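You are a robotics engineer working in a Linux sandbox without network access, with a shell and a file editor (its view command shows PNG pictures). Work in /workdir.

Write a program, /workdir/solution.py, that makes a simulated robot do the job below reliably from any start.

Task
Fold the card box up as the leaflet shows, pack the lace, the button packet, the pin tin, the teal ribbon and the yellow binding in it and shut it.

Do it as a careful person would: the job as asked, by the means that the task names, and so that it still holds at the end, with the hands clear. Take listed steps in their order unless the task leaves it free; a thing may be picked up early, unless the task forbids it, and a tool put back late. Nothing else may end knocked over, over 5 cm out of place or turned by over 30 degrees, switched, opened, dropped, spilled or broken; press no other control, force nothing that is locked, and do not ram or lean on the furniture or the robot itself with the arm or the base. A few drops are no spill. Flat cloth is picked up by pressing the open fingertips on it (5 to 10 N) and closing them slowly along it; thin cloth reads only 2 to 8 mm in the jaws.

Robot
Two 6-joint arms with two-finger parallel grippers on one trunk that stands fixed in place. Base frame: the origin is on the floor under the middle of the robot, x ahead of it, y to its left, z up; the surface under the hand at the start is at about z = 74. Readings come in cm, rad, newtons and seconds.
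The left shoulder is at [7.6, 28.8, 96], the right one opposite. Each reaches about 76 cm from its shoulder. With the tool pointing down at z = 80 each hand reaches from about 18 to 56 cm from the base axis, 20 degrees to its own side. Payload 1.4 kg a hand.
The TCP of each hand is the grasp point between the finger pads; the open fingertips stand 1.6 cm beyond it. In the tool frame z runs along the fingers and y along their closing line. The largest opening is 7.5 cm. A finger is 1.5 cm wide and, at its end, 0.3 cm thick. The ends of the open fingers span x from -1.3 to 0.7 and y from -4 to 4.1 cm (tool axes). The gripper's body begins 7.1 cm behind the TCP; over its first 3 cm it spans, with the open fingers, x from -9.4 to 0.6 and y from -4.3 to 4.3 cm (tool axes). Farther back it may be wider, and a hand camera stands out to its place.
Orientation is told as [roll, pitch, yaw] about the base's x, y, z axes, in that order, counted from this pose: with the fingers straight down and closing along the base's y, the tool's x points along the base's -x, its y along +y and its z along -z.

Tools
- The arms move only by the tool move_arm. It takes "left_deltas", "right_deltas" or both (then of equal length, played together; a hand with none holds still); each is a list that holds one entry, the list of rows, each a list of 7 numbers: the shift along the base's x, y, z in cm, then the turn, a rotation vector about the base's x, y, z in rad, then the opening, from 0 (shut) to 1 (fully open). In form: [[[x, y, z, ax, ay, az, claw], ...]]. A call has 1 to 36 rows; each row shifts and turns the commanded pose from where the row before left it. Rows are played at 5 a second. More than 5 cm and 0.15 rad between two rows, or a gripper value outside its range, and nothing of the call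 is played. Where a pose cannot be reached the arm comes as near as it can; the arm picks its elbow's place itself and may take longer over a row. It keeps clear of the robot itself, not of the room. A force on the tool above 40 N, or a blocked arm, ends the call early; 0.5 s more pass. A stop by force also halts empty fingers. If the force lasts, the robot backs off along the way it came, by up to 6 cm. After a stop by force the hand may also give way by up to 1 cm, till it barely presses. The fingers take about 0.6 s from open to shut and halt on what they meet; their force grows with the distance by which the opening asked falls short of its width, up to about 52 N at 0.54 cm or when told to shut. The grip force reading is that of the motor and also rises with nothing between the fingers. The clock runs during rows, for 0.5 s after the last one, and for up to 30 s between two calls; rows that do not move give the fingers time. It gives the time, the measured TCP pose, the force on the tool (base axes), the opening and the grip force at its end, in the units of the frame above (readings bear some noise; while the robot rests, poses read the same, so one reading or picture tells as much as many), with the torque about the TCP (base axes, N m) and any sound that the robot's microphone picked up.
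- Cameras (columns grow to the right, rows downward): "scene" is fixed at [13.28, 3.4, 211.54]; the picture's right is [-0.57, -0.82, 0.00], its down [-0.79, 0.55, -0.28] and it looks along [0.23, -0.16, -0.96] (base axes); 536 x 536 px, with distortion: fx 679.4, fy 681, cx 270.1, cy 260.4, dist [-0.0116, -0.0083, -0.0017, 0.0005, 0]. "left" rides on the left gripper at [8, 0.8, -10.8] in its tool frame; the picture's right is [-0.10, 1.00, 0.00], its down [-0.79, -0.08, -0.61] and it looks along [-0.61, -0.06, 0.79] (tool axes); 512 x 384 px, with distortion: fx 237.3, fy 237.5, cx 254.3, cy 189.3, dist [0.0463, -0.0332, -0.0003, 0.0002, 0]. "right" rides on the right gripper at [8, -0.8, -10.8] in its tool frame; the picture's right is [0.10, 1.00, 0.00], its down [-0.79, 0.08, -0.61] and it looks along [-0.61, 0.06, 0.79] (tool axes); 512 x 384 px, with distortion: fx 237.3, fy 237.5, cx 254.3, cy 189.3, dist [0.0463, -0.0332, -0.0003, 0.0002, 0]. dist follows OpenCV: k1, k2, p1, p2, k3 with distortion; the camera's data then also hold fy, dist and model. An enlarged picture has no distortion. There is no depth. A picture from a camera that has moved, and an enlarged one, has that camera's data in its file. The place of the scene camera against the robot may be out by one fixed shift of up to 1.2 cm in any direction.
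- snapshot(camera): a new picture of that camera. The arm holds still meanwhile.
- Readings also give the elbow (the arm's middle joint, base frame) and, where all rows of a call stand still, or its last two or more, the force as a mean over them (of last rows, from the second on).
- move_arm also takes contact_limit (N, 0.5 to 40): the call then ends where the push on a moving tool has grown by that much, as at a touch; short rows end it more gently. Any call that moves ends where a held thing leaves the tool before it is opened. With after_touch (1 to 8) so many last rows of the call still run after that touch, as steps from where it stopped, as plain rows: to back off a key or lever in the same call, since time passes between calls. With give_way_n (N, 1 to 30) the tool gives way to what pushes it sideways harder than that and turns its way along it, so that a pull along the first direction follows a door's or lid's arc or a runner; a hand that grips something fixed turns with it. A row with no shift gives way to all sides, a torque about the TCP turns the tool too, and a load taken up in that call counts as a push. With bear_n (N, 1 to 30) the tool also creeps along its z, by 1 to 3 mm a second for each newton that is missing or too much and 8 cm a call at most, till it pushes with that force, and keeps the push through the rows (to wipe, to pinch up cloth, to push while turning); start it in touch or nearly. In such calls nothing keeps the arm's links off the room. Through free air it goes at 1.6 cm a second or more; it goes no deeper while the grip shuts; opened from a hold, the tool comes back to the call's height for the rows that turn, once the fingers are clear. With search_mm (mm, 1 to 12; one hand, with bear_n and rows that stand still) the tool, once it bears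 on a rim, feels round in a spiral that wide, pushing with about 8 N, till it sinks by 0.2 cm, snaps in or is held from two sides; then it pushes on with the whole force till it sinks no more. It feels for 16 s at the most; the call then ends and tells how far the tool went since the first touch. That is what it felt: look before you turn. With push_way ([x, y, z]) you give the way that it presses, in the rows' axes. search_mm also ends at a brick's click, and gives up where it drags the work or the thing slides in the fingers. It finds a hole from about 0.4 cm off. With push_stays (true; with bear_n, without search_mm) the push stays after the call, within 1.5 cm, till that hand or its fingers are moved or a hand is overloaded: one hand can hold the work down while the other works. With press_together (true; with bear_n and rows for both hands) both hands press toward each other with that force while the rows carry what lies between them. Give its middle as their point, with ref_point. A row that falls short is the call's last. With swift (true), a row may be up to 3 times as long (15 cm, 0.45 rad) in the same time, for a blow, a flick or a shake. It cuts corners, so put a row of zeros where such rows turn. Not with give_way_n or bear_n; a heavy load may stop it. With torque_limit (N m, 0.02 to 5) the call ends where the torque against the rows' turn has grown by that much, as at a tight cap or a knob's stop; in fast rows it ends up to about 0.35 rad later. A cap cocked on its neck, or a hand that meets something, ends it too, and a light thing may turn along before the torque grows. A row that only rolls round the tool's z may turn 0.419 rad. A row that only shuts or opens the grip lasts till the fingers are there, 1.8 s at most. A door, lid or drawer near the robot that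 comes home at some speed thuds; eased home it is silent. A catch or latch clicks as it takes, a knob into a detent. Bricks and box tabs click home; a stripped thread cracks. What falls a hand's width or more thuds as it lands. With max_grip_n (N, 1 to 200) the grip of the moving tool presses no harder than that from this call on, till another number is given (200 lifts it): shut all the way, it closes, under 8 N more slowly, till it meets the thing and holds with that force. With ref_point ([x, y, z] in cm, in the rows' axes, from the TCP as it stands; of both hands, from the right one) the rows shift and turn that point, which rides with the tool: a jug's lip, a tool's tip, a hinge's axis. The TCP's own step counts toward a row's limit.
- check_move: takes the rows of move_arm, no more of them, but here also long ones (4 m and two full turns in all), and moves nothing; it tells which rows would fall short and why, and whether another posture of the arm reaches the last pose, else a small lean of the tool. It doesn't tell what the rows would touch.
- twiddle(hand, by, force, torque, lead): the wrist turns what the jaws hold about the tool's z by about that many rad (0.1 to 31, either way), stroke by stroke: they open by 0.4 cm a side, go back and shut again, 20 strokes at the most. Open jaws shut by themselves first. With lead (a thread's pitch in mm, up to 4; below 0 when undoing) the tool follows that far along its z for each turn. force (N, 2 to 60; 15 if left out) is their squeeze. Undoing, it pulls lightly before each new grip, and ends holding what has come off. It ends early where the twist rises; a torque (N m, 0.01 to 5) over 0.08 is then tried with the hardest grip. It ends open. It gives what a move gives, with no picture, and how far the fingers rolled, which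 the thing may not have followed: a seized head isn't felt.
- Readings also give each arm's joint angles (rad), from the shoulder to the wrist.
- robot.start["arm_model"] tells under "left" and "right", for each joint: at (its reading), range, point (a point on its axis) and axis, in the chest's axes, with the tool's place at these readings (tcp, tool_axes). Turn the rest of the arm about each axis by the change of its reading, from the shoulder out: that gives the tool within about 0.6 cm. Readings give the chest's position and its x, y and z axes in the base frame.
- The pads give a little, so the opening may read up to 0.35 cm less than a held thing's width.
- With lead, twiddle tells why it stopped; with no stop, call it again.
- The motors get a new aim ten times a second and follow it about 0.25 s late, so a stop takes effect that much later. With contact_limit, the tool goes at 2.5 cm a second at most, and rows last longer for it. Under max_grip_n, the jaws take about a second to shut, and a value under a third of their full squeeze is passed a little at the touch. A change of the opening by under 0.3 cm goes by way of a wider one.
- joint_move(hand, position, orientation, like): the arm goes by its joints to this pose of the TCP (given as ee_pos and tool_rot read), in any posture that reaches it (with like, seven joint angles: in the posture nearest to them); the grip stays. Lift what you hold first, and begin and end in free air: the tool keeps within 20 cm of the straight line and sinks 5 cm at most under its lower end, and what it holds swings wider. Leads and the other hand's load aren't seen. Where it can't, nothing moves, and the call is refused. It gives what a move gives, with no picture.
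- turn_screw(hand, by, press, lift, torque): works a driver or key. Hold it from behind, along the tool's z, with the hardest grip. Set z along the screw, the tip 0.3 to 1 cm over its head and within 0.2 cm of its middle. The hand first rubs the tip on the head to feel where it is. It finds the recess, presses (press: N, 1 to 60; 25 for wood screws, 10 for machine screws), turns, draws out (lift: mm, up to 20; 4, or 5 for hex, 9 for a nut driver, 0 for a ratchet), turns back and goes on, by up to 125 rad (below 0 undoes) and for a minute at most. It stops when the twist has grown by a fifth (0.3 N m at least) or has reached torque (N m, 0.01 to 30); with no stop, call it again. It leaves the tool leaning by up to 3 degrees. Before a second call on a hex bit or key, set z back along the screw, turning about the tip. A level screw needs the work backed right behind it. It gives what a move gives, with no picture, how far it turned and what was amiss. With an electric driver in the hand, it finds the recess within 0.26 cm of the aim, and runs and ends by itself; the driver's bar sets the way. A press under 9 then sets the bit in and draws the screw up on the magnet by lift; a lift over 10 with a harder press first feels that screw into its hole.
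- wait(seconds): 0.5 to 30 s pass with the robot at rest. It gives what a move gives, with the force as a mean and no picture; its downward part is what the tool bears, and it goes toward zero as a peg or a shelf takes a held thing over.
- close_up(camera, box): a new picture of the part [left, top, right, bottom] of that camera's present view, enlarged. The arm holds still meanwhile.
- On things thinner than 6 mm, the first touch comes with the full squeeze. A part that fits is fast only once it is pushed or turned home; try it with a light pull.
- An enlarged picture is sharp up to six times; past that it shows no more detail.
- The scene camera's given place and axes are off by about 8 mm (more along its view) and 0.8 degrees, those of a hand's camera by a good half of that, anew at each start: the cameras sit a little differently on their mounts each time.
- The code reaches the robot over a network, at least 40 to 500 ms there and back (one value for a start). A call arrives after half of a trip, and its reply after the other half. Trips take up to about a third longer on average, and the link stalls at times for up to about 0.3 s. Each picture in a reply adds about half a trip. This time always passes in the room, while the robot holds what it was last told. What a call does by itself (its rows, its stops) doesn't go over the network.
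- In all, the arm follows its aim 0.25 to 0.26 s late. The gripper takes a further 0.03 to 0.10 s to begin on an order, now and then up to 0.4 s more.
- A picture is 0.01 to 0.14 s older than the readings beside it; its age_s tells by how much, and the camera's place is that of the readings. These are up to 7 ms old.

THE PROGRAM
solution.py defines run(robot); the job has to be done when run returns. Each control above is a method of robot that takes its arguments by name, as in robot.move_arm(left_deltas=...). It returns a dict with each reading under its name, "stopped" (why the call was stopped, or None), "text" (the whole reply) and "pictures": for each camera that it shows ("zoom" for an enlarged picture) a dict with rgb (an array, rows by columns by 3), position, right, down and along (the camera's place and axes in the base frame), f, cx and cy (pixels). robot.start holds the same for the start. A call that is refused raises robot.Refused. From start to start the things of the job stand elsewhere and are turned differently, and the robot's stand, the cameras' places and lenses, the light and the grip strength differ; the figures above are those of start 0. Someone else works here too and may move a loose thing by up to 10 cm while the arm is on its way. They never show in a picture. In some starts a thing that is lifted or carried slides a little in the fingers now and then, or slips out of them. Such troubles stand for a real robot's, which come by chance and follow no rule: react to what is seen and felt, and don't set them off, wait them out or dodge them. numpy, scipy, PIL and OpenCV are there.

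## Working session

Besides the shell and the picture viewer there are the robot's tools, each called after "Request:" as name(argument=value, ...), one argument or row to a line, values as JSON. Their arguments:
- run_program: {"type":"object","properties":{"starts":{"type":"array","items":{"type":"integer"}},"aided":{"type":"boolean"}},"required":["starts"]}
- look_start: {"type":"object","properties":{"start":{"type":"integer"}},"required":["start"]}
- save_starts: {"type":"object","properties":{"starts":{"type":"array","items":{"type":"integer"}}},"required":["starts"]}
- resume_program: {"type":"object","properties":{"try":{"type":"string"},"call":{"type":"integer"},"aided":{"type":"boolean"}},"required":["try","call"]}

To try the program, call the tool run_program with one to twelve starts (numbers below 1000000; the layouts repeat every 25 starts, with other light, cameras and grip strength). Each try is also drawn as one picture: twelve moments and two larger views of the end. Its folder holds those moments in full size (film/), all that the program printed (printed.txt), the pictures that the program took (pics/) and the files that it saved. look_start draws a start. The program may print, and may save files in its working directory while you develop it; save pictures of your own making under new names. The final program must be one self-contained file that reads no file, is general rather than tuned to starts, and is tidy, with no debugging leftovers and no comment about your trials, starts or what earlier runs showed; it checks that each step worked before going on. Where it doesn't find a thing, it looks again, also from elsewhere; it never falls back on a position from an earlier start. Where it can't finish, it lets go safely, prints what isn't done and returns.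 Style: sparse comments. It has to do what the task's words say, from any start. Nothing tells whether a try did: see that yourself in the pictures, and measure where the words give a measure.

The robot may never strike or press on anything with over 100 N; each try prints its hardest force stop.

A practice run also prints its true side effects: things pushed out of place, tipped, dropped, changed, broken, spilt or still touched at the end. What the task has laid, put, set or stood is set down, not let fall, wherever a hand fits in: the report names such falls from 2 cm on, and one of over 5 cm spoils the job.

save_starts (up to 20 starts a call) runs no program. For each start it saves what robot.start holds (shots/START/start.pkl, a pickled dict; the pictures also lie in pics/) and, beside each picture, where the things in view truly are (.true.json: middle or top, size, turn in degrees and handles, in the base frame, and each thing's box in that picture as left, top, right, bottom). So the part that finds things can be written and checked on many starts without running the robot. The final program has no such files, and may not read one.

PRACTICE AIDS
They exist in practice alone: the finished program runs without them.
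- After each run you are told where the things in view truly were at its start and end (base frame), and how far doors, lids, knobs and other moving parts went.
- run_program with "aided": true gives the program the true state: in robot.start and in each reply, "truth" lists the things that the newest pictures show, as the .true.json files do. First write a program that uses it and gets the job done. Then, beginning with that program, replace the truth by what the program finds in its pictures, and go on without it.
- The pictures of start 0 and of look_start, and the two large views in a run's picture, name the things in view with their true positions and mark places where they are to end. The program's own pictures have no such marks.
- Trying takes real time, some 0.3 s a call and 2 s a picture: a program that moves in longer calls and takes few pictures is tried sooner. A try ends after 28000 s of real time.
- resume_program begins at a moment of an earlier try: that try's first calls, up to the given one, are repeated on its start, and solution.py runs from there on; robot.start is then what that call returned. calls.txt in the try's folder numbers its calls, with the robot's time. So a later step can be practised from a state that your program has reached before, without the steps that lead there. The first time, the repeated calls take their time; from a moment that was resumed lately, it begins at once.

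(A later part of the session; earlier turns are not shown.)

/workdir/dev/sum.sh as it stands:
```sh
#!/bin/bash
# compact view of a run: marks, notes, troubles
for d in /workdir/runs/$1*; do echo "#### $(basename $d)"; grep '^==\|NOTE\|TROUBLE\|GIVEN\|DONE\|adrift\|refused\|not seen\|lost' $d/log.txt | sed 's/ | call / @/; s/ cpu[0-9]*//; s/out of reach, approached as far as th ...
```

```bash
cd /workdir && cat src/a_arm.py src/c_work.py
```

```text
import itertools
import re

import cv2
import numpy as np
from scipy.spatial.transform import Rotation

X, Y, Z = np.eye(3)
DOWN = np.diag([-1.0, 1.0, -1.0])
OPEN = 7.5
JOINT_STIFFNESS = np.array([8000.0, 8000, 8000, 1000, 1000, 1000])  # N cm per rad
rad, deg, norm = np.radians, np.degrees, np.linalg.norm


class Trouble(Exception):
    pass


def vec(*a):
    return np.array(a, float)


def unit(v):
    return np.asarray(v, float) / norm(v)


def sin(a):
    return np.sin(rad(a))


def cos(a):
    return np.cos(rad(a))


def wrap(a, period=360):
    return (a + period / 2) % period - period / 2


def rot(v):
    return cv2.Rodrigues(np.asarray(v, float))[0]


def turn(axis, angle):
    return rot(np.asarray(axis, float) * rad(angle))


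def rotvec(R):
    return Rotation.from_matrix(R).as_rotvec()


def heading(a):
    return cos(a) * X + sin(a) * Y


def bearing(v):
    return deg(np.arctan2(v[1], v[0]))


def attitude(camera, toward=0.0, lean=0.0):
    """Fingers down, the camera on the side `camera`, the wrist then leaned over to the side `toward`."""
    return turn(np.cross(Z, heading(toward)), lean) @ turn(Z, camera - 180) @ DOWN


class Pose:
    """TCP place, tool axes and the opening in cm."""

    def __init__(self, p, R, w=0.0):
        self.p, self.R, self.w = np.asarray(p, float), R, w

    @classmethod
    def placing(cls, point, at, R, w=0.0):
        return cls(at - R @ point, R, w)

    def at(self, point):
        return self.p + np.asarray(point, float) @ self.R.T

    def shifted(self, d):
        return Pose(self.p + d, self.R, self.w)

    def opened(self, w):
        return Pose(self.p, self.R, w)

    def toward(self, other, t):
        return Pose(self.p + t * (other.p - self.p), rot(t * rotvec(other.R @ self.R.T)) @ self.R,
                    self.w + t * (other.w - self.w))


def finger_points(w, depths=(0.0, 1.5, 3.0)):
    """Corners of both fingers' cross sections at these distances from their ends, in the tool frame."""
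    return np.array([(x, s * (w / 2 + y), 1.6 - d) for d in depths for s in (-1, 1)
                     for x in (0.6, -0.5 - d) for y in (0, 0.3 + 0.34 * d)])


def finger_section(R, height, w=0.0):
    """The fingers' level cross section this high above their ends, as offsets from the TCP."""
    low, high = finger_points(w, [0]) @ R.T, finger_points(w, [1]) @ R.T
    return low + (high - low) * ((1.6 * R[2, 2] + height - low[:, 2]) / (high - low)[:, 2])[:, None]


def hand_bulk(pose):
    """Spheres round the hand: centres and radii."""
    y = pose.w / 2
    half = [(0, y, 0.5, 1), (-1.6, y, -3.1, 1.2), (-3.9, y, -3.7, 1), (-5, 2.4, -10.1, 1.7), (-8.3, 2.4, -7.3, 1.7), (-1.1, 2.6, -7.9, 1.7)]
    balls = np.array(half + [(x, -y, z, r) for x, y, z, r in half] +
                     [(-4.6, 0, -8, 3), (-8, 0, -10.2, 1.6), (-4.8, 0, -15, 2.7), (0.4, 0, -11.6, 1.6), (4, 0, -12, 1), (8.1, 0, -11.9, 1.8)])
    return pose.at(balls[:, :3]), balls[:, 3]


class Arm:
    def __init__(self, name, start):
        self.name, self.sign = name, 1.0 if name == 'right' else -1.0
        model, chest = start['arm_model'][name], np.array(start['chest position'])
        self.live = [0, 1, 3, 4, 5, 6]
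        self.home, self.limits = np.array(model['at'])[self.live], np.array(model['range'])[self.live]
        self.points = np.array(model['point'])[self.live] + chest
        self.axes = np.array([unit(model['axis'][i]) for i in self.live])
        self.tcp = np.array(model['tcp']) + chest
        self.tool = Rotation.from_matrix(np.array(model['tool_axes']).T).as_matrix()
        tcp, _, pts, _ = self.forward(np.zeros(6))
        self.foot = vec(*pts[0, :2], pts[1, 2])
        self.offset, self.upper = pts[1, 0] - pts[0, 0], pts[2, 2] - pts[1, 2]
        fore = pts[3] - pts[2]
        self.fore, self.crank = norm(fore[::2]), np.arctan2(-fore[0], fore[2])
        self.wrist = pts[4, 2] - pts[3, 2]
        self.hand = vec(tcp[0] - pts[5, 0], 0, abs(tcp[1] - pts[0, 1]))
        self.error = np.zeros(6)  # true joint angles less their readings
        self.holding = self.adrift = False
        self.read(start)
        self.sent = self.reading

    def read(self, reply):
        R = Rotation.from_euler('xyz', reply[self.name + '_tool_rot']).as_matrix() @ DOWN
        self.reading = Pose(reply[self.name + '_ee_pos'], R, reply[self.name + '_gripper_width'])
        self.q = self.inverse(self.reading)[0]
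        self.width = self.reading.w

    def forward(self, q):
        R, t, pts, axes = np.eye(3), np.zeros(3), [], []
        for p, a, d in zip(self.points, self.axes, q - self.home):
            pts.append(R @ p + t)
            axes.append(R @ a)
            S = rot(a * d)
            t, R = t + R @ (p - S @ p), R @ S
        return R @ self.tcp + t, R @ self.tool, np.array(pts), np.array(axes)

    def inverse(self, pose):
        """Joint angles for a pose, and how far (about cm) it is from the arm's limits."""
        z = pose.R[:, 2]
        w = pose.p - pose.R @ self.hand - self.foot
        azimuth = np.arctan2(w[1], w[0])
        out = vec(np.cos(azimuth), np.sin(azimuth), 0)
        pitch = np.arctan2(z @ out, z[2]) % (2 * np.pi)
        r, up = w @ out - self.offset - self.wrist * np.sin(pitch), w[2] - self.wrist * np.cos(pitch)
        d, a, b = np.hypot(r, up), self.upper, self.fore
        bend = np.arccos(np.clip((d * d - a * a - b * b) / (2 * a * b), -1, 1))
        q2, q3 = np.arctan2(r, up) - np.arctan2(b * np.sin(bend), a + b * np.cos(bend)), bend + self.crank
        x0 = np.cos(pitch) * out - np.sin(pitch) * Z
        swing = np.arccos(np.clip(self.sign * (z[1] * out[0] - z[0] * out[1]), -1, 1))
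        roll = self.sign * np.arctan2(-x0 @ pose.R[:, 1], x0 @ pose.R[:, 0])
        q = vec(self.sign * azimuth, q2, q3, pitch - q2 - q3, swing, roll)
        return q, min(a + b - d, self.margin(q))

    def margin(self, q):
        return 20 * np.minimum(q - self.limits[:, 0], self.limits[:, 1] - q).min()

    def body_room(self, pose):
        centres, radii = hand_bulk(pose)
        plate = norm(np.maximum(0, centres[:, ::2] - (15, 85)), axis=1)
        shoulder = np.hypot(norm(centres[:, :2] - self.foot[:2], axis=1) - 7.5, np.maximum(0, centres[:, 2] - 103))
        return 0.7 + (np.minimum(plate, shoulder) - radii).min()

    def slack(self, pose):
        """How far (about cm) the pose is from the arm's limits and from the robot's body."""
        q, slack = self.inverse(pose)
        return min(slack, self.margin(q - self.error), self.body_room(pose))

    def ease(self, step):
        """The slack of a step (pose, point, force), and of the order for it."""
        slack = self.slack(step[0])
        if slack > 0 and np.any(step[2]):
            order = self.pushing(*step)
            return min(slack, 0.5 + self.inverse(order)[1], self.body_room(order))
        return slack

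    def posed(self, q, w):
        return Pose(*self.forward(q)[:2], w)

    @property
    def pose(self):
        return self.posed(self.q + self.error, self.width)

    def give(self, pose, force, point):
        """How far the soft joints yield while this point of the tool exerts the force."""
        _, _, pts, axes = self.forward(self.inverse(pose)[0])
        return np.cross(axes, pose.at(point) - pts) @ force / JOINT_STIFFNESS

    def lag(self):
        return self.inverse(self.sent)[0] - self.q

    def felt(self, point):
        """The force that this point of the tool exerts, judged by the joints' lag."""
        p, R, pts, axes = self.forward(self.q)
        root = np.sqrt(JOINT_STIFFNESS)
        return np.linalg.lstsq(np.cross(axes, p + R @ point - pts) / root[:, None], self.lag() * root, rcond=None)[0]

    def order(self, pose, give=0.0):
        """The command that brings the hand to the pose; one too far ahead would count as a blocked arm."""
        q = self.inverse(pose)[0] - self.error
        if np.any(give):
            here, ahead = self.posed(q, 0), self.posed(q + give, 0)
            q = q + give / max(1, np.abs(give).max() / 0.3, norm(ahead.p - here.p) / 10.3,
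                               norm(rotvec(ahead.R @ here.R.T)) / 0.37)
        return self.posed(q, pose.w)

    def step_to(self, order):
        row = [*(order.p - self.sent.p), *rotvec(order.R @ self.sent.R.T), np.clip(order.w / OPEN, 0, 1)]
        self.sent = order
        return [float(a) for a in row]

    def pushing(self, pose, point, force):
        """The order that makes this point of the tool exert the force at the pose."""
        return self.order(pose, self.give(pose, force, point))

    def bulk(self, pose):
        """Spheres round the hand, wrist and forearm."""
        _, _, pts, axes = self.forward(self.inverse(pose)[0])
        centres, radii = hand_bulk(pose)
        out = axes[4] * np.sign(axes[4] @ (pts[4] - pts[3]))
        wrist = [pts[4] + 2.8 * out, pts[4], 0.7 * (pts[4] - 4 * out) + 0.3 * pts[3]]
        return np.vstack([centres, wrist, np.linspace(pts[3], pts[2], 5)]), np.r_[radii, 3.6, 2.7, 3.7, 5.2, 3.9, 3.5, 4.2, 6]

    def shapes(self, eye):
        """Point sets whose hulls cover the arm in a picture taken from the eye."""
        pose, joints = self.pose, self.forward(self.q)[2]
        centres, radii = self.bulk(pose)
        ball = np.array([unit(p) for p in itertools.product((-1, 0, 1), repeat=3) if any(p)])
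        fingers = pose.at(np.vstack([finger_points(pose.w + 0.2, (-0.2, 3, 6.8)), finger_points(pose.w - 0.3, (0, 8.7))]))
        shapes = [fingers[side * (fingers - pose.p) @ pose.R[:, 1] > -0.2] for side in (-1, 1)]
        shapes.append(pose.at(list(itertools.product((-9.6, 0.8), (-4.6, 4.6), (-6.9, -12)))))
        if norm(eye - centres[17]) > 5:
            links = ((centres[17], 2, centres[15], 2), (pose.at((-4.6, 0, -10)), 5, joints[4], 6), (joints[4], 6, joints[3], 6),
                     (joints[3], 5.5, joints[2], 6.5), (joints[2], 6.5, joints[1], 6.5), (joints[1], 7.5, self.foot - 10 * Z, 7.5))
            shapes += [np.vstack([a + r * ball, b + s * ball]) for a, r, b, s in links]
        return shapes

    def sweep(self, steps):
        """The bulk at each step (pose, point, force), both where the hand is and where it is told to be."""
        bulks = [self.bulk(p) for pose, point, force in steps for p in (pose, self.order(pose), self.pushing(pose, point, force))]
        return np.vstack([b[0] for b in bulks]), np.concatenate([b[1] for b in bulks])


def gap(a, b):
    return (norm(a[0][:, None] - b[0], axis=2) - a[1][:, None] - b[1]).min()


class Rig:
    def __init__(self, robot):
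        self.robot, self.reply, self.safe, self.clicks = robot, robot.start, 83.0, 0
        self.left, self.right = self.arms = Arm('left', robot.start), Arm('right', robot.start)

    def other(self, arm):
        return self.left if arm is self.right else self.right

    def note(self, reply):
        self.clicks += sum(line.count('click') for line in reply['text'].splitlines() if line.startswith('heard'))
        if 'left_ee_pos' in reply:
            self.reply = reply
            for arm in self.arms:
                arm.read(reply)
        return reply

    def play(self, paths, step=2.0, swing=0.12, hold=0, snap=False, **options):
        """Plays straight lines through each arm's orders; False if the robot stopped or fell short."""
        rows, last = [], [arm.sent for arm in paths]
        for goals in zip(*paths.values()):
            n = max(1, *(int(np.ceil(max(norm(b.p - a.p) / step, norm(rotvec(b.R @ a.R.T)) / swing))) for a, b in zip(last, goals)))
            rows += [[a.opened(b.w if snap else a.w).toward(b, (k + 1) / n) for a, b in zip(last, goals)] for k in range(n)]
            last = goals
        rows += [last] * hold
        for i in range(0, len(rows), 36):
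            deltas = {arm.name + '_deltas': [[arm.step_to(row[k]) for row in rows[i:i + 36]]] for k, arm in enumerate(paths)}
            reply = self.note(self.robot.move_arm(**deltas, **options))
            if reply['stopped']:
                for arm in self.arms:
                    arm.sent, arm.adrift = arm.reading.opened(arm.sent.w), True
                return False
            if short := re.search(r'as far as the arm can: row (\d+)', reply['text']):
                for arm, order in zip(paths, rows[i + int(short[1]) - 1]):
                    arm.sent, arm.adrift = order, True
                return False
        return True

    def find_aim(self, arm):
        """A call that ended early leaves the robot's aim unknown; in free air, a move to where the hand stands sets it."""
        if arm.adrift and not arm.holding:
            here, read = arm.reading.opened(arm.sent.w), {key: list(map(float, self.reply[arm.name + '_' + key])) for key in ('ee_pos', 'tool_rot', 'joint angles')}
            log('adrift', arm.name, arm.sent.p - here.p, deg(arm.lag()))
            try:
                self.note(self.robot.joint_move(hand=arm.name, position=read['ee_pos'], orientation=read['tool_rot'], like=read['joint angles']))
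            except self.robot.Refused as e:
                log('refused', e)
            arm.sent, arm.adrift = here, False

    def send(self, arm, orders, **options):
        return self.play({arm: orders}, **options)

    def go(self, arm, *poses, **options):
        return self.send(arm, [arm.order(p) for p in poses], **options)

    def route(self, arm, goal, height, margin=1.5):
        """Poses that lead to the goal at the height or above and round the other arm, or None."""
        def above(pose):
            for lean in (0, 8, 16, 24, 0):
                high = Pose(pose.p, turn(np.cross(Z, heading(bearing(arm.foot - pose.p))), lean) @ pose.R, pose.w)
                high = high.shifted(Z * max(0, height - high.at(finger_points(pose.w))[:, 2].min()))
                if high.p[2] < pose.p[2] + 2 or arm.slack(high) > 1:
                    break
            return high

        def leg(a, b):
            return [above(arm.posed(q, goal.w)) for q in np.linspace(a, b, int(np.abs(b - a).max() / 0.15) + 2)[1:]]
        other = self.other(arm)
        taken = other.bulk(other.pose), other.bulk(other.sent)
        here = arm.pose.opened(arm.sent.w)

        def room(pose):
            bulk = arm.bulk(pose)
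            return min(gap(bulk, taken[0]), gap(bulk, taken[1]), arm.slack(pose) + 1)
        need = min(margin, room(here) - 0.2, room(goal) - 0.2)
        qa, qb = arm.inverse(above(here))[0], arm.inverse(above(goal))[0]
        random = np.random.default_rng(0)
        for spread in np.linspace(0, 1, 120):
            via = qa + (qb - qa) * (0.5 + random.choice((-0.5, 0.5), 6) * (spread > 0) * random.random(6) ** 0.5)
            via += spread * random.normal((-0.2, 0, 0, 0, 0, 0), (0.3, 0.3, 0.3, 0.3, 0.2, 0.5))
            way = leg(qa, via) + leg(via, qb)
            if all(room(pose) > need for pose in way[:-1]):
                return [above(here), *way, goal]

    def travel(self, arm, goal, height, room=5.0):
        """Brings the hand to the goal; the other arm makes way unless it holds something."""
        other = self.other(arm)
        if not other.holding and gap(arm.bulk(goal), other.bulk(other.pose)) < room:
            self.park(other)
        for attempt in range(3):
            if arm.adrift:
                self.let_up(arm, 1)
            way = self.route(arm, goal, height, 2.5 + attempt) or self.route(arm, goal, height, 1.2)
            if (way is None or attempt) and not other.holding:
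                self.park(other)
                way = self.route(arm, goal, height, 2.5)
            if way and self.go(arm, *way, step=4.5, swing=0.14, snap=True):
                return
        raise Trouble('the %s hand cannot get where it is needed' % arm.name)

    def park(self, arm):
        goal = Pose(vec(27, -34 * arm.sign, max(94, self.safe + 2)), attitude(180 + 10 * arm.sign), arm.sent.w)
        if way := self.route(arm, goal, self.safe, 2.5) or self.route(arm, goal, self.safe, 1.0):
            self.go(arm, *way, step=4.5, swing=0.14)

    def squeeze(self, arm, force):
        self.send(arm, [arm.sent.opened(0)], max_grip_n=force)
        self.send(arm, [arm.sent], hold=1)

    def settle(self, arm, pose, rounds=2):
        """Takes up the joints' friction, so that the hand truly stands at the pose."""
        for _ in range(rounds):
            if norm(arm.pose.p - pose.p) < 0.15:
                break
            self.send(arm, [arm.order(pose, 0.8 * arm.lag())])

    def touch(self, arm, pose, point, depth=1.8):
        """Lowers the hand until it bears lightly on what lies under the point; gives the pose there."""
        self.go(arm, pose.shifted(0.5 * Z), step=1.0)
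        for down in np.arange(0.3, depth, 0.45):
            before = arm.pose.at(point)[2]
            self.go(arm, pose.shifted(-down * Z), step=0.4)
            if before - arm.pose.at(point)[2] < 0.15:
                break
        return arm.pose.opened(pose.w)

    def bear(self, arm, pose, point, force, **options):
        return self.send(arm, [arm.pushing(pose, point, force)], step=0.8, swing=0.05, **options)

    def let_up(self, arm, by=3.0):
        if arm.adrift:
            by = max(by, min(5, self.safe - arm.pose.p[2]))
        here, arm.holding = arm.pose.opened(arm.sent.w), False
        self.go(arm, here.shifted(0.5 * Z), here.shifted(by * Z), step=2.0, swing=0.08)
        self.find_aim(arm)

    def follow(self, arm, steps, gain=0.5, limit=25):
        """Leads the hand through (pose, point, expected force), making up for what it falls behind.
        False if it is stopped, or has to push harder than the limit."""
        extra = np.zeros(6)
        for pose, point, force in steps:
            give = arm.give(pose, force, point)
            if not self.send(arm, [arm.order(pose, give + extra)], step=1.0, swing=0.06):
                return False
            trace(arm, point)
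            if norm(arm.felt(point)) > limit:
                return False
            extra += gain * (arm.lag() - give - extra)
        return True


LOCKED = {'front': 90, 'inner': 180, 'near wall': 89, 'far wall': 89, 'near front ear': 90, 'far front ear': 90}


def lowest(R, y=0.0):
    """The corner of a fingertip that comes lowest."""
    return vec(0.55 * np.clip(-R[2, 0] / 0.1, -1, 1), y, 1.6)


def hand_points(pose):
    body = list(itertools.product(np.linspace(-9.4, 0.6, 6), (-4.3, -2, 0, 2, 4.3), [-7]))
    return pose.at(np.vstack([finger_points(pose.w, np.arange(0, 8, 0.7)), body]))


class Workplace:
    """What is known of the box, the items and the table, and the ways to look at them."""

    def __init__(self, robot):
        self.rig = Rig(robot)
        self.eyes = Eyes(self.rig)
        self.box, self.items, self.edge, self.views, self.tabs = Box((44, -6), 0), {}, 33.0, [], 0

    def vantage(self, arm, taken, variant):
        """A pose whose camera overlooks the box, and that hides little of it from the scene camera."""
        box, options = self.box, []
        corners, eye = box.corners()[::2], vec(*self.eyes.overview['position'])
        rays = (eye - corners) / norm(eye - corners, axis=1)[:, None]
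        target = box.at(0, 10, 4) if arm is self.rig.left and box.angle['lid'] < 60 else box.at(0, 0, 2)
        for side, steep, distance in itertools.product(-arm.sign * np.arange(60, 166, 15), (36, 44, 52, 60), (40, 46, 53)):
            R = attitude(side, side, 62 - steep)
            pose = Pose.placing(vec(8, 0, -10.8), target + distance * (cos(steep) * heading(side) + sin(steep) * Z), R)
            slack = arm.slack(pose)
            if slack > 2 and box.clearance(hand_points(pose)) > 5:
                centres, radii = bulk = arm.bulk(pose)
                blocked = (norm(np.cross(centres[:, None] - corners, rays), axis=2) < radii[:, None] + 1).any(0).mean()
                crowding = max(0, pose.p[0] - 41) / 4 + max(0, arm.sign * (pose.p[1] - target[1]) + 14) / 10
                options.append((min(slack, 5) / 5 + min(gap(bulk, taken) if taken else 8, 8) - 8 * blocked - crowding - distance / 20 - abs(steep - 52) / 25, pose))
        return sorted(options, key=lambda o: -o[0])[min(6 * variant, len(options) - 1)][1]

    def pictures(self, variant=0):
        """Takes the hands out of the way, and gives the views of all three cameras."""
        rig, box = self.rig, self.box
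        rig.safe = max(TABLE + 8, box.corners()[:, 2].max() + 2.5)
        poses = {rig.right: self.vantage(rig.right, None, variant)}
        poses[rig.left] = self.vantage(rig.left, rig.right.bulk(poses[rig.right]), variant)
        for arm in sorted(poses, key=lambda arm: -gap(arm.bulk(poses[arm]), rig.other(arm).bulk(rig.other(arm).pose))):
            rig.travel(arm, poses[arm], rig.safe, 3)
        around = np.vstack([box.corners(), box.changed({'lid': -box.angle['lid'], 'front': -box.angle['front']}).corners()])
        self.views = [self.eyes.zoom(around), self.eyes.view('left'), self.eyes.view('right')]
        return self.views

    def look(self, expected=None, loose=()):
        """Finds the box anew; `expected` are the angles that the last step should have left."""
        self.box.angle.update(expected or {}, **LOCKED if self.tabs >= 2 else {})
        loose = [*(expected or {}), *loose]
        for variant in range(3):
            views = self.pictures(variant)
            box = fit_box(views, self.box, loose, LOCKED if self.tabs >= 2 else ())
            if misfit(views, box) > 0.1:
                views[0] = self.eyes.view('scene')
                guess = search(views, self.box, self.box.yaw + np.arange(-45, 46, 5))
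                box = min(box, fit_box(views, guess, [n for n, a in guess.angle.items() if a > 20 or n in loose]), key=lambda b: misfit(views, b))
            box = looked(self, views, box, loose)
            if misfit(views, box) <= 0.1:
                break
        self.box = box
        self.rig.safe = max(TABLE + 8, box.corners()[:, 2].max() + 2.5)

    def find_blank(self):
        """Finds the flat blank and calibrates the cameras on it."""
        eyes = self.eyes
        for variant in range(3):
            if variant or not eyes.places:
                self.box = search([eyes.view(name) for name in eyes.mounts], Box(self.box.origin, 0), range(-180, 180, 4))
            views = self.pictures(variant)
            eyes.places.append(search(views[:1], self.box, self.box.yaw + np.arange(-12, 13, 2)))
            sighted = [eyes.sight(view, eyes.places[-1]) for view in views]
            log('sighted', sighted)
            if sum(sighted) >= 2:
                return self.review()
        raise Trouble('the flat blank is not found')

    def review(self):
        self.eyes.adjust()
        self.box = self.eyes.places[-1]
        for view in self.views:
            view.pose = self.eyes.camera(*view.source)
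        self.edge = find_table_edge(self.views)

    def calibrate(self, arm, stances):
        """Looks at the blank from close by in several postures, and touches it in some."""
        rig, eyes = self.rig, self.eyes
        for x, y, camera, toward, lean, touch in stances:
            spot = vec(x, y, TABLE + THICK)
            home = bearing(arm.foot - spot)
            R = attitude(home + arm.sign * camera, home + arm.sign * toward, lean)
            pose = Pose.placing(lowest(R), spot, R)
            over = pose.shifted((5 if touch else 8) * Z)
            if min(arm.slack(pose), arm.slack(over)) > 1.5:
                rig.travel(arm, over, TABLE + 5)
                ok = eyes.sight(eyes.view(arm.name), eyes.places[-1])
                if ok and touch and eyes.places[-1].clearance(spot + heading(np.arange(0, 360, 90)[:, None]), above=0) < 0.2:
                    at = rig.touch(arm, pose, lowest(R), 2.3)
                    log('   touch %.2f' % (at.at(lowest(R))[2] - 74.3), arm.felt(lowest(R)))
                    eyes.touches.append((arm, arm.q, lowest(R)))
                log('  cal', arm.name, ok, deg(arm.error), eyes.mounts[arm.name][:3])
        self.review()

    def find_items(self, names):
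        """Finds these items anew, if need be by looking from other places; gives those not found."""
        rig, where = self.rig, within((self.edge, -63), (82, 63))
        views = [self.eyes.view('scene'), *self.views[1:]]
        for arm, x, y in ((None, 0, 0), (rig.left, 42, 46), (rig.right, 42, -46), (rig.left, 44, 18), (rig.right, 44, -18)):
            if arm:
                home = bearing(arm.foot - (x, y, 0))
                rig.travel(arm, Pose(vec(x, y, max(100, rig.safe + 3)), attitude(home, home, 32), 0), rig.safe)
                views = [self.eyes.view('scene'), self.eyes.view(arm.name)]
            found = {name: item for name in names if (item := find_item(views, name, where))}
            self.items.update(found)
            names = [name for name in names if name not in found]
            if not names:
                break
        for name in names:
            self.items.pop(name, None)
        return names
```

```bash
cd /workdir && cat src/e_lid.py; dev/sum.sh 087 150 | grep -v "^ *look" | awk '/start0/,/start13/' | head -60
```

```text
class Flap:
    """A wing or the flap of the standing lid, taken between the fingers."""

    def __init__(self, box, name, back=0.0):
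        _, hinge, out, _ = PANELS[name]
        R, t = box.changed({'back': -back}).frames()['lid']
        self.out, self.normal, self.up = R @ (*out, 0), R @ Z, R @ Y
        self.point = R @ (hinge[0], 28.25 if name == 'flap' else 25.2, 0) + t

    def axes(self, a):
        return self.out * cos(a) + self.normal * sin(a), self.normal * cos(a) - self.out * sin(a)

    def wing(self, a, tilt, w, r=2.9, lift=0.0):
        """From above, the camera on the side of the crease."""
        radial, _ = self.axes(a)
        z, x = -self.up * cos(tilt) - radial * sin(tilt), self.up * sin(tilt) - radial * cos(tilt)
        return Pose.placing(1.6 * Z, self.point + r * radial + lift * self.up, np.c_[x, np.cross(z, x), z], w)

    def flap(self, a, tilt, w, side, along=0.0, r=1.3):
        radial, _ = self.axes(a)
        axis = np.cross(self.up, self.normal)
        z, x = -radial * cos(tilt) - axis * sin(tilt), side * (radial * sin(tilt) - axis * cos(tilt))
        return Pose.placing(1.6 * Z, self.point + r * radial + along * axis, np.c_[x, np.cross(z, x), z], w)


class Lid(Hands):
    """Raises the back wall with the lid, folds the lid's wings and flap, and shuts the box."""

    def tray_pins(self, states=()):
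        return self.pins([self.box.at(u, v, THICK) for u in (-5, -2.5, 0, 3) for v in (-4, -2, 0)], 21, states=states)

    def raise_back(self, name):
        rig, box = self.rig, self.box
        if box.angle[name] < 14:
            self.loosen(name, [(u, 10.9) for u in (-1.5, 0, 1.5)], SIDES, 52, 0, (-5.5, -4.5, -3.5))

        def behind(c, a):
            r, w = np.interp(a, [0, 15, 40, 70, 97, 120], [22.8, 22.3, 20.5, 19.5, 19, 17.5]), np.interp(a, [40, 90], [OPEN, 4])
            return c.pose(1, -r * cos(a), max(0.5, r * sin(a)), np.interp(a, [40, 95, 120], [-50, -35, -30]), w), c.tip(1, w), c.force(a, 0, 25 * (a > 10))
        creases = [Crease(box, name, along, camera, 0, 24.05) for along in (-3, 0, 3) for camera in (-1, 1)]
        arm, c, hold = self.pair([(0, rig.left, [behind(c, a) for a in (0, 40, 70, 90, 106)], c) for c in creases],
                                 self.tray_pins([box.changed({'back': 90 - box.angle['back'], 'lid': 22 - box.angle['lid']})]))
        start = behind(c, 0)[0]
        self.set_up(arm, start.shifted(3.5 * c.out), hold, 21)
        rig.go(arm, start.shifted(3.5 * c.out), start)
        rig.send(arm, [arm.pushing(*behind(c, a)) for a in (10, 20, 30, 40, 55, 70, 85, 97, 106)], step=1.5, swing=0.08)
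        trace(arm, c.tip(1, arm.width), 'raised')
        last = behind(c, 42)[0]
        rig.go(arm, *[behind(c, a)[0] for a in (95, 80, 65, 50)], last, last.shifted(-6 * last.R[:, 2]), step=2.5, swing=0.1)

    def twist(self, start, way, back, away):
        """Holds the tray with the right hand; the left one grips at the start, turns along the way, and lets go at the end of the way back."""
        rig = self.rig
        arm, _, hold = self.pair([(0, rig.left, [(pose, Z, 0 * Z) for pose in (start, *way[1::2])], None)], self.tray_pins())
        self.pin(rig.right, hold, 21)
        rig.travel(arm, start.shifted(away[0]), rig.safe + 1)
        rig.go(arm, start)
        rig.settle(arm, start, 1)
        rig.send(arm, [arm.sent.opened(0)], hold=2, max_grip_n=200)
        trace(arm, 1.6 * Z, 'grip')
        if arm.width > 0.08:
            rig.go(arm, *way, step=1.0, swing=0.11)
            trace(arm, 1.6 * Z, 'twisted')
            rig.go(arm, *back, step=1.2, swing=0.12)
        end = arm.sent
        rig.send(arm, [end.opened(3.5)], snap=True, hold=2)
        rig.send(arm, [end.opened(3.5).shifted(away[1])])

    def fold_wing(self, name):
        box, arm = self.box, self.rig.left
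        flap, rise, far = Flap(box, name), 50 - box.angle['back'] - box.angle['lid'], name == 'far wing'
        rest = box.angle[name]

        def ease(a, tilt):
            return min(4, *(arm.slack(flap.wing(a, tilt, 5, lift=lift)) for lift in (0, 4))) - abs(a - rest) / 10 - abs(tilt - 10) / 30
        first, tilt = max(itertools.product(np.clip(rest + vec(0, 10, 20, 30, 40), 10, 90), (0, 10, 20, 30)), key=lambda k: ease(*k))

        def grip(a, w=0):
            raised = Flap(box, name, -np.interp(a, [first, 100, 150], [0, rise, rise - 8]))
            return raised.wing(a, np.interp(a, [max(40, first), 150], [tilt, 42 if far else 32]), w)
        way = [grip(a) for a in (45, 75, 105, 130, 145, 155, 163, 163 if far else 175) if a > first]
        self.twist(grip(first, 6), way, [grip(a) for a in (140, 110, 85)], (4 * flap.up, 6 * Flap(box, name, -rise).up))

    def fold_flap(self, name):
        box = self.box
        lean, first = box.angle['back'] + box.angle['lid'] - 35, max(0, box.angle[name])

        def grip(a, w=0, r=1.3):
            return Flap(box, name, np.interp(a, [first + 20, 100], [0, lean])).flap(a, -30, w, 1, 0, r)
        self.twist(grip(first, 6), [grip(a) for a in (25, 50, 75, 100, 110) if a > first], [grip(85), grip(60)],
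                   (grip(first, 0, 6).p - grip(first).p, grip(60, 0, 7).p - grip(60).p))

    def shut(self, name):
        """The left hand pushes the lid over while the right one stops the box; then the right one tucks the flap in."""
        rig, box, left, right = self.rig, self.box, self.rig.left, self.rig.right
        wide, start = 7.2, box.angle['back'] + box.angle['lid']

        def push(c, a, s=None, off=0.15):
            s, b = s or np.interp(a, [60, 75, 90, 110, 135], [13.5, 10, 7.5, 6.6, 6.2]), min(a, 90)
            pose = c.pose(-1, -4.8 * cos(b) - s * cos(a) - off * sin(a), 4.8 * sin(b) + s * sin(a) - off * cos(a),
                          np.interp(a, [90, 110, 135, 160], [-55, -50, -48, -38]), wide)
            return pose, c.tip(-1, wide), np.interp(a, [40, 90], [0, 24]) / s * (Z * cos(a) - c.out * sin(a))

        def corner(f, ajar, flap, r=2.9):
            d, top = ajar - flap, vec(16.3 - 12.3 * cos(ajar), 4.95 + 12.3 * sin(ajar))
            across = top - (16.3 - 15.29 * cos(ajar) - r * cos(d) + 0.15 * sin(d), 4.8 + 15.29 * sin(ajar) + r * sin(d) + 0.15 * cos(d))
            force = np.interp(flap, [55, 110], [0, 13]) / r * (f.out * sin(d) - Z * cos(d)) - 1.5 * Z
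            return f.pose(-1, *top, -bearing(across), norm(across)), f.tip(1, norm(across)), force

        def easiest(arm, crease, poses):
            options = [Crease(box, crease, 0, camera, lean, 1) for camera in (-1, 1) for lean in (-20, -10, 0, 10, 20)]
            return max(options, key=lambda c: min(map(arm.slack, poses(c))) - abs(c.lean) / 10)
        c = easiest(left, 'back', lambda c: [push(c, a)[0] for a in (start, 60, 90, 135, 160)])
        f = easiest(right, 'front', lambda f: [f.pose(0, -0.3, 3.3, -45, 0), corner(f, 30, 45)[0], corner(f, 10, 112)[0]])
        log('shut', c.camera, c.lean, f.camera, f.lean, [round(left.slack(push(c, a)[0]), 1) for a in (start, 60, 90, 135, 160)])
        stop, backstop = f.pose(0, -0.5, 3.3, -45, 0), c.pose(1, -0.2, 3.3, -50, wide)
        rig.travel(right, stop.shifted(f.out), TABLE + 8)
        rig.go(right, stop)
        rig.settle(right, stop, 1)
        right.holding = True
        first = push(c, start, 13.5, 2.5)[0]
        rig.travel(left, first.shifted(6 * c.out), rig.safe)
        rig.go(left, first)
        rig.send(left, [left.pushing(*push(c, a)) for a in (start + 5, 60, 75, 90, 105, 115, 125, 135, 145, 152) if a > start], step=1.5, swing=0.08)
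        trace(left, c.tip(-1, wide), 'pushed')
        top = corner(f, 31, 48)[0]
        rig.go(right, f.pose(0, -4, 4, -45, 0), f.pose(0, -5, 14, -35, 0), top.shifted(3 * Z), top, step=2.5)
        rig.go(left, backstop)
        rig.follow(right, [corner(f, 31, 60), corner(f, 31, 85)])
        rig.bear(left, backstop, c.tip(1, wide), -2.5 * c.out)
        rig.follow(right, [corner(f, *step) for step in ((31, 105), (29, 118), (24, 118), (19, 116), (15, 114), (11, 110, 2.4))])
        here = right.pose.opened(right.sent.w)
        rig.play({left: [left.order(backstop.shifted(0.3 * c.out))] * 2, right: [right.order(here), right.order(here.shifted(-4 * here.R[:, 2]))]}, step=1.0)
        trace(right, 1.6 * Z, 'off')
        self.press_lid(f)
        rig.go(left, left.pose.shifted(2 * c.out + 0.5 * Z).opened(wide))

    def press_lid(self, f):
        rig, arm = self.rig, self.rig.right
        flush = f.pose(0, 3.3, 4.95, -5, 0)
        rig.go(arm, arm.pose.opened(0).shifted(3 * Z), flush.shifted(6 * Z), snap=True)
        rig.go(arm, flush, step=0.8)
        for _ in range(3):
            above = (arm.pose.p - flush.p)[2]
            trace(arm, f.tip(0, 0), 'flush')
            if above > 0.12:
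                rig.send(arm, [arm.sent.shifted(-min(above, 0.6) * Z)], step=0.5)
        rig.let_up(arm, 4)
#### 087_start0
found; cleared; cleared; slid; slid; slid; == calibrated @186 t313 (38.7 -8.0 2) 
== wall far wall @236 t409 (38.8 -8.0 2) nW1? fW85? fF-18 fB-18? fw1
== wall near wall @267 t471 (39.6 -8.1 5) nW81? fW85? nF-11 fF-18 nB-11? fB-18? fw1
== fold_ear far back ear @296 t533 (39.6 -8.1 5) nW81 fW76? nF-11 fF-18 nB-11? fB82? fw1?
== fold_ear near back ear @323 t585 (39.6 -8.1 5) nW69 fW76? nF-11 fF-18 nB82? fB82? fw1?
== fold_ear near front ear @350 t644 (39.5 -8.1 5) nW64 fW76? nF-8 fF-18 nB82? fB82? fw1?
== fold_ear near front ear @376 t701 (39.5 -8.1 5) nW64 fW76? nF-8 fF-18 nB82? fB82? fw1?
GIVEN UP fold_ear near front ear does not succeed
#### 087_start13
```

```bash
cd /workdir && awk '/== wall far wall/,0' runs/087_start0/log.txt | cut -c1-200 | head -70; echo; awk '/== lock_front/,0' runs/087_start13/log.txt | cut -c1-200 | head -40
```

```text
== wall far wall | call 236 t409 cpu33 (38.8 -8.0 2) nW1? fW85? fF-18 fB-18? fw1
pair right [-5, 1, -20, 4.8, 14] hold [2.42 0.37 1.9 ] [-0.02 -0.47 -0.88] room 3.2 merit 1.6
pin l tip [ 1.57 -0.18  0.04] F [ -1.75   0.54 -17.72] w0.00 lag0.12 9.9 (38.8 -8.0 2) nW1 nF-0 nB0?
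slide r tip [-13.42  -5.4   -1.09] F [ 6.44 -1.04  2.43] w7.51 lag0.14 6.2 (38.8 -8.0 2) nW-0 nF0 nB0
lifted r tip [-13.71  -5.38   0.34] F [ 5.64 -1.72  7.21] w6.27 lag0.15 6.7 (39.5 -8.1 5) nW20 nF0 nB0
  . r tip [-12.9   -5.43   0.93] F [ 5.16 -1.21  6.22] w5.33 lag0.14 6.2 (39.5 -8.1 5) nW25 nF0 nB0
  . r tip [-12.62  -5.4    1.63] F [4.49 0.51 4.99] w4.51 lag0.13 5.6 (39.6 -8.1 5) nW35 nF0 nB0
  . r tip [-12.12  -5.31   2.31] F [4.57 2.84 2.27] w3.53 lag0.12 5.2 (39.6 -8.1 5) nW46 nF0 nB0
  . r tip [-10.98  -4.69   3.27] F [4.18 2.9  1.31] w3.49 lag0.11 4.4 (39.6 -8.1 5) nW64 nF0 nB0
  . r tip [-9.28 -4.43  3.82] F [3.   1.67 2.45] w3.49 lag0.08 3.4 (39.6 -8.1 5) nW87 nF0 nB0
  . r tip [-8.83 -4.48  3.84] F [ 3.47  2.17 -0.59] w3.52 lag0.09 3.0 (39.6 -8.1 5) nW93 nF0 nB0
  . r tip [-8.3  -4.38  3.59] F [ 3.51  1.63 -2.48] w3.52 lag0.09 2.6 (39.6 -8.1 5) nW101 nF0 nB0?
  . r tip [-7.35 -4.39  3.21] F [ 2.91  1.23 -4.06] w3.52 lag0.07 2.0 (39.6 -8.1 5) nW118 nF0 nB0?
  . r tip [-7.16 -4.43  3.1 ] F [ 2.69  0.63 -3.79] w3.50 lag0.07 1.8 (39.6 -8.1 5) nW122 nF0 nB0?
press r tip [-6.47 -4.62  2.58] F [ 3.24 -1.28 -3.49] w3.50 lag0.08 2.4 (39.6 -8.1 5) nW135 nF-1 nB-1
press r tip [-6.3  -4.63  2.4 ] F [ 4.58 -1.23 -7.87] w3.53 lag0.11 3.4 (39.6 -8.1 5) nW138 nF-6 nB-1?
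press r tip [-6.1  -4.64  2.14] F [  5.02  -1.37 -12.  ] w3.53 lag0.16 3.9 (39.6 -8.1 5) nW143 nF-18 nB-1?
press r tip [-6.   -4.7   1.86] F [  4.86  -1.24 -16.65] w3.51 lag0.19 4.5 (39.6 -8.1 5) nW147 nF-29 nB-28
   look5 mis 0.01 off [ 0.11 -0.23] 0.3 
== wall near wall | call 267 t471 cpu44 (39.6 -8.1 5) nW81? fW85? nF-11 fF-18 nB-11? fB-18? fw1
pair left [75, 5, 15] hold [-0.  -6.   1.9] [ 0.  0. -1.] room 4.2 merit 7.9
pin r tip [ 0.3  -6.27  0.15] F [ -0.31  -0.04 -14.27] w0.00 lag0.07 3.2 (39.6 -8.1 5) fB-18
ear l tip [3.77 8.79 1.75] F [ 0.4  -1.31 -0.34] w5.06 lag0.02 0.9 (39.6 -8.1 5) fB93
pair left [0, 0, 15] hold [-4.22 -5.96  1.98] [-0.11  0.22 -0.97] room 4.8 merit 4.6
pin r tip [-3.75 -6.48  0.11] F [ -0.24   0.14 -14.43] w0.00 lag0.11 3.5 (39.6 -8.1 5) fB46
ear l tip [7.86 3.36 2.41] F [ 0.89 -0.84 -0.45] w0.00 lag0.02 0.8 (39.6 -8.1 5) fB158
   look6 mis 0.00 off [ 0.11 -0.18] 0.3 nW+5
== fold_ear far back ear | call 296 t533 cpu46 (39.6 -8.1 5) nW81 fW76? nF-11 fF-18 nB-11? fB82? fw1?
pair left [75, 12, 15] hold [-0.  -6.   1.9] [ 0.  0. -1.] room 4.1 merit 6.5
pin r tip [ 0.35 -6.3   0.15] F [ -0.34   0.04 -14.24] w0.00 lag0.07 3.2 (39.6 -8.1 5) nB-11
ear l tip [-3.56  4.92  3.64] F [ 2.05 -1.76 -1.82] w5.05 lag0.02 1.2 (39.6 -8.1 5) nB94
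pair left [0, 0, 15] hold [-0.  -6.   1.9] [ 0.  0. -1.] room 4.6 merit 3.9
pin r tip [ 0.36 -6.34  0.14] F [ -0.32   0.01 -14.19] w0.00 lag0.07 3.2 (39.6 -8.1 5) nB46
ear l tip [-5.4   3.76  2.71] F [ 1.01 -1.02 -2.15] w0.02 lag0.01 0.4 (39.6 -8.1 5) nB157
   look7 mis 0.00 off [ 0.21 -0.18] 0.3 
== fold_ear near back ear | call 323 t585 cpu50 (39.6 -8.1 5) nW69 fW76? nF-11 fF-18 nB82? fB82? fw1?
pair right [75, 12, 15] hold [0.28 4.16 1.96] [ 0.17 -0.17 -0.97] room 3.5 merit 6.0
pin l tip [-0.13  3.78  0.07] F [  0.24   0.39 -14.5 ] w0.02 lag0.09 6.3 (39.6 -8.1 5) nF-11
ear r tip [-5.18 -5.17  3.42] F [-0.36  0.45 -0.27] w5.04 lag0.01 0.4 (39.6 -8.1 5) nF-8
pair right [0, 0, 15] hold [0.39 5.98 1.95] [ 0.   -0.24 -0.97] room 4.2 merit 5.2
pin l tip [-0.16  5.64  0.08] F [  0.32   0.39 -14.49] w0.02 lag0.09 5.3 (39.5 -8.1 5) nF-8
ear r tip [-7.42 -4.53  2.62] F [-0.12  0.31 -0.03] w0.01 lag0.01 0.2 (39.5 -8.1 5) nF-8
   look8 mis 0.01 off [ 0.31 -0.18] 0.3 
== fold_ear near front ear | call 350 t644 cpu53 (39.5 -8.1 5) nW64 fW76? nF-8 fF-18 nB82? fB82? fw1?
pair right [75, 12, 15] hold [0.39 5.98 1.95] [ 0.   -0.24 -0.97] room 3.6 merit 6.2
pin l tip [-0.04  5.79  0.07] F [  0.32   0.45 -14.51] w0.02 lag0.08 5.3 (39.5 -8.1 5) nF-8
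ear r tip [-5.31 -5.16  3.29] F [-0.26 -0.07  1.09] w5.00 lag0.01 0.2 (39.5 -8.1 5) nF-8
pair right [0, 0, 15] hold [0.39 5.98 1.95] [ 0.   -0.24 -0.97] room 4.2 merit 5.3
pin l tip [-0.17  5.86  0.06] F [  0.31   0.25 -14.48] w0.02 lag0.09 5.2 (39.5 -8.1 5) nF-8
ear r tip [-7.47 -4.63  2.51] F [-0.27 -0.07  1.02] w0.00 lag0.01 0.1 (39.5 -8.1 5) nF-8
   look9 mis 0.00 off [ 0.31 -0.18] 0.3 
== fold_ear near front ear | call 376 t701 cpu55 (39.5 -8.1 5) nW64 fW76? nF-8 fF-18 nB82? fB82? fw1?
GIVEN UP fold_ear near front ear does not succeed

== lock_front front | call 430 t787 cpu58 (39.8 -7.4 -1) nW89 fW89? nF90 fF90 nB80 fB83? F90 I179 fw1?
took r tip [-9.98 -1.9   3.96] F [ 0.18 -0.08  1.85] w0.25 lag0.02 0.4 (39.9 -7.4 -1) nW89 fW89 nF90 fF90 nB80 fB83? F90 I179 fw1?
   look13 mis 0.06 off [-0.7   0.15] -0.2 
== drag 9 | call 444 t805 cpu59 (39.7 -9.1 12) nW89 fW89? nF90 fF90 nB80? fB83? F90 I179 fw1?
pair right  hold [-0.47 11.14  1.91] [ 0.01 -0.24 -0.97] room 4.0 merit 4.9
pin l tip [-0.68 11.66 -0.22] F [ -0.21  -0.61 -18.6 ] w0.00 lag0.13 7.3 (39.7 -9.1 12) B-0 L0
took r tip [-9.92 -4.97  3.98] F [-0.33 -0.08  2.21] w0.42 lag0.03 0.3 (39.7 -9.1 12) B-0 L0
tipped r tip [-10.    -1.22  12.82] F [-0.93  5.74  3.84] w0.29 lag0.09 3.2 (39.3 -7.2 12 tilt(39, 80.3)) B28 L12
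pair left  hold [ 3.26 -2.23  1.96] [-0.22  0.41 -0.88] room 3.1 merit 2.2
pin r tip [ 2.16 -1.57 -0.02] F [  0.29   0.06 -19.71] w0.04 lag0.10 5.9 (39.7 -9.1 12) B4? L-0?
raised l tip [-3.75  3.89 17.67] F [ 0.09 -2.43 -0.77] w4.03 lag0.04 1.0 (39.7 -9.1 12) B4? L90
   look14 mis 0.05 off [-0.8  0.6] -0.2 
== raise_back back | call 474 t868 cpu62 (39.7 -9.1 12) nW89 fW89? nF90 fF90? nB80? fB83? F90 I179 B4? L39 fl1
TROUBLE the hands cannot both reach the box
   look15 mis 0.05 off [-0.8   0.65] -0.2 
== raise_back back | call 480 t874 cpu63 (39.7 -9.1 12) nW89 fW89? nF90 fF90? nB80? fB83? F90 I179 B4? L39 fl1
GIVEN UP raise_back back does not succeed
```

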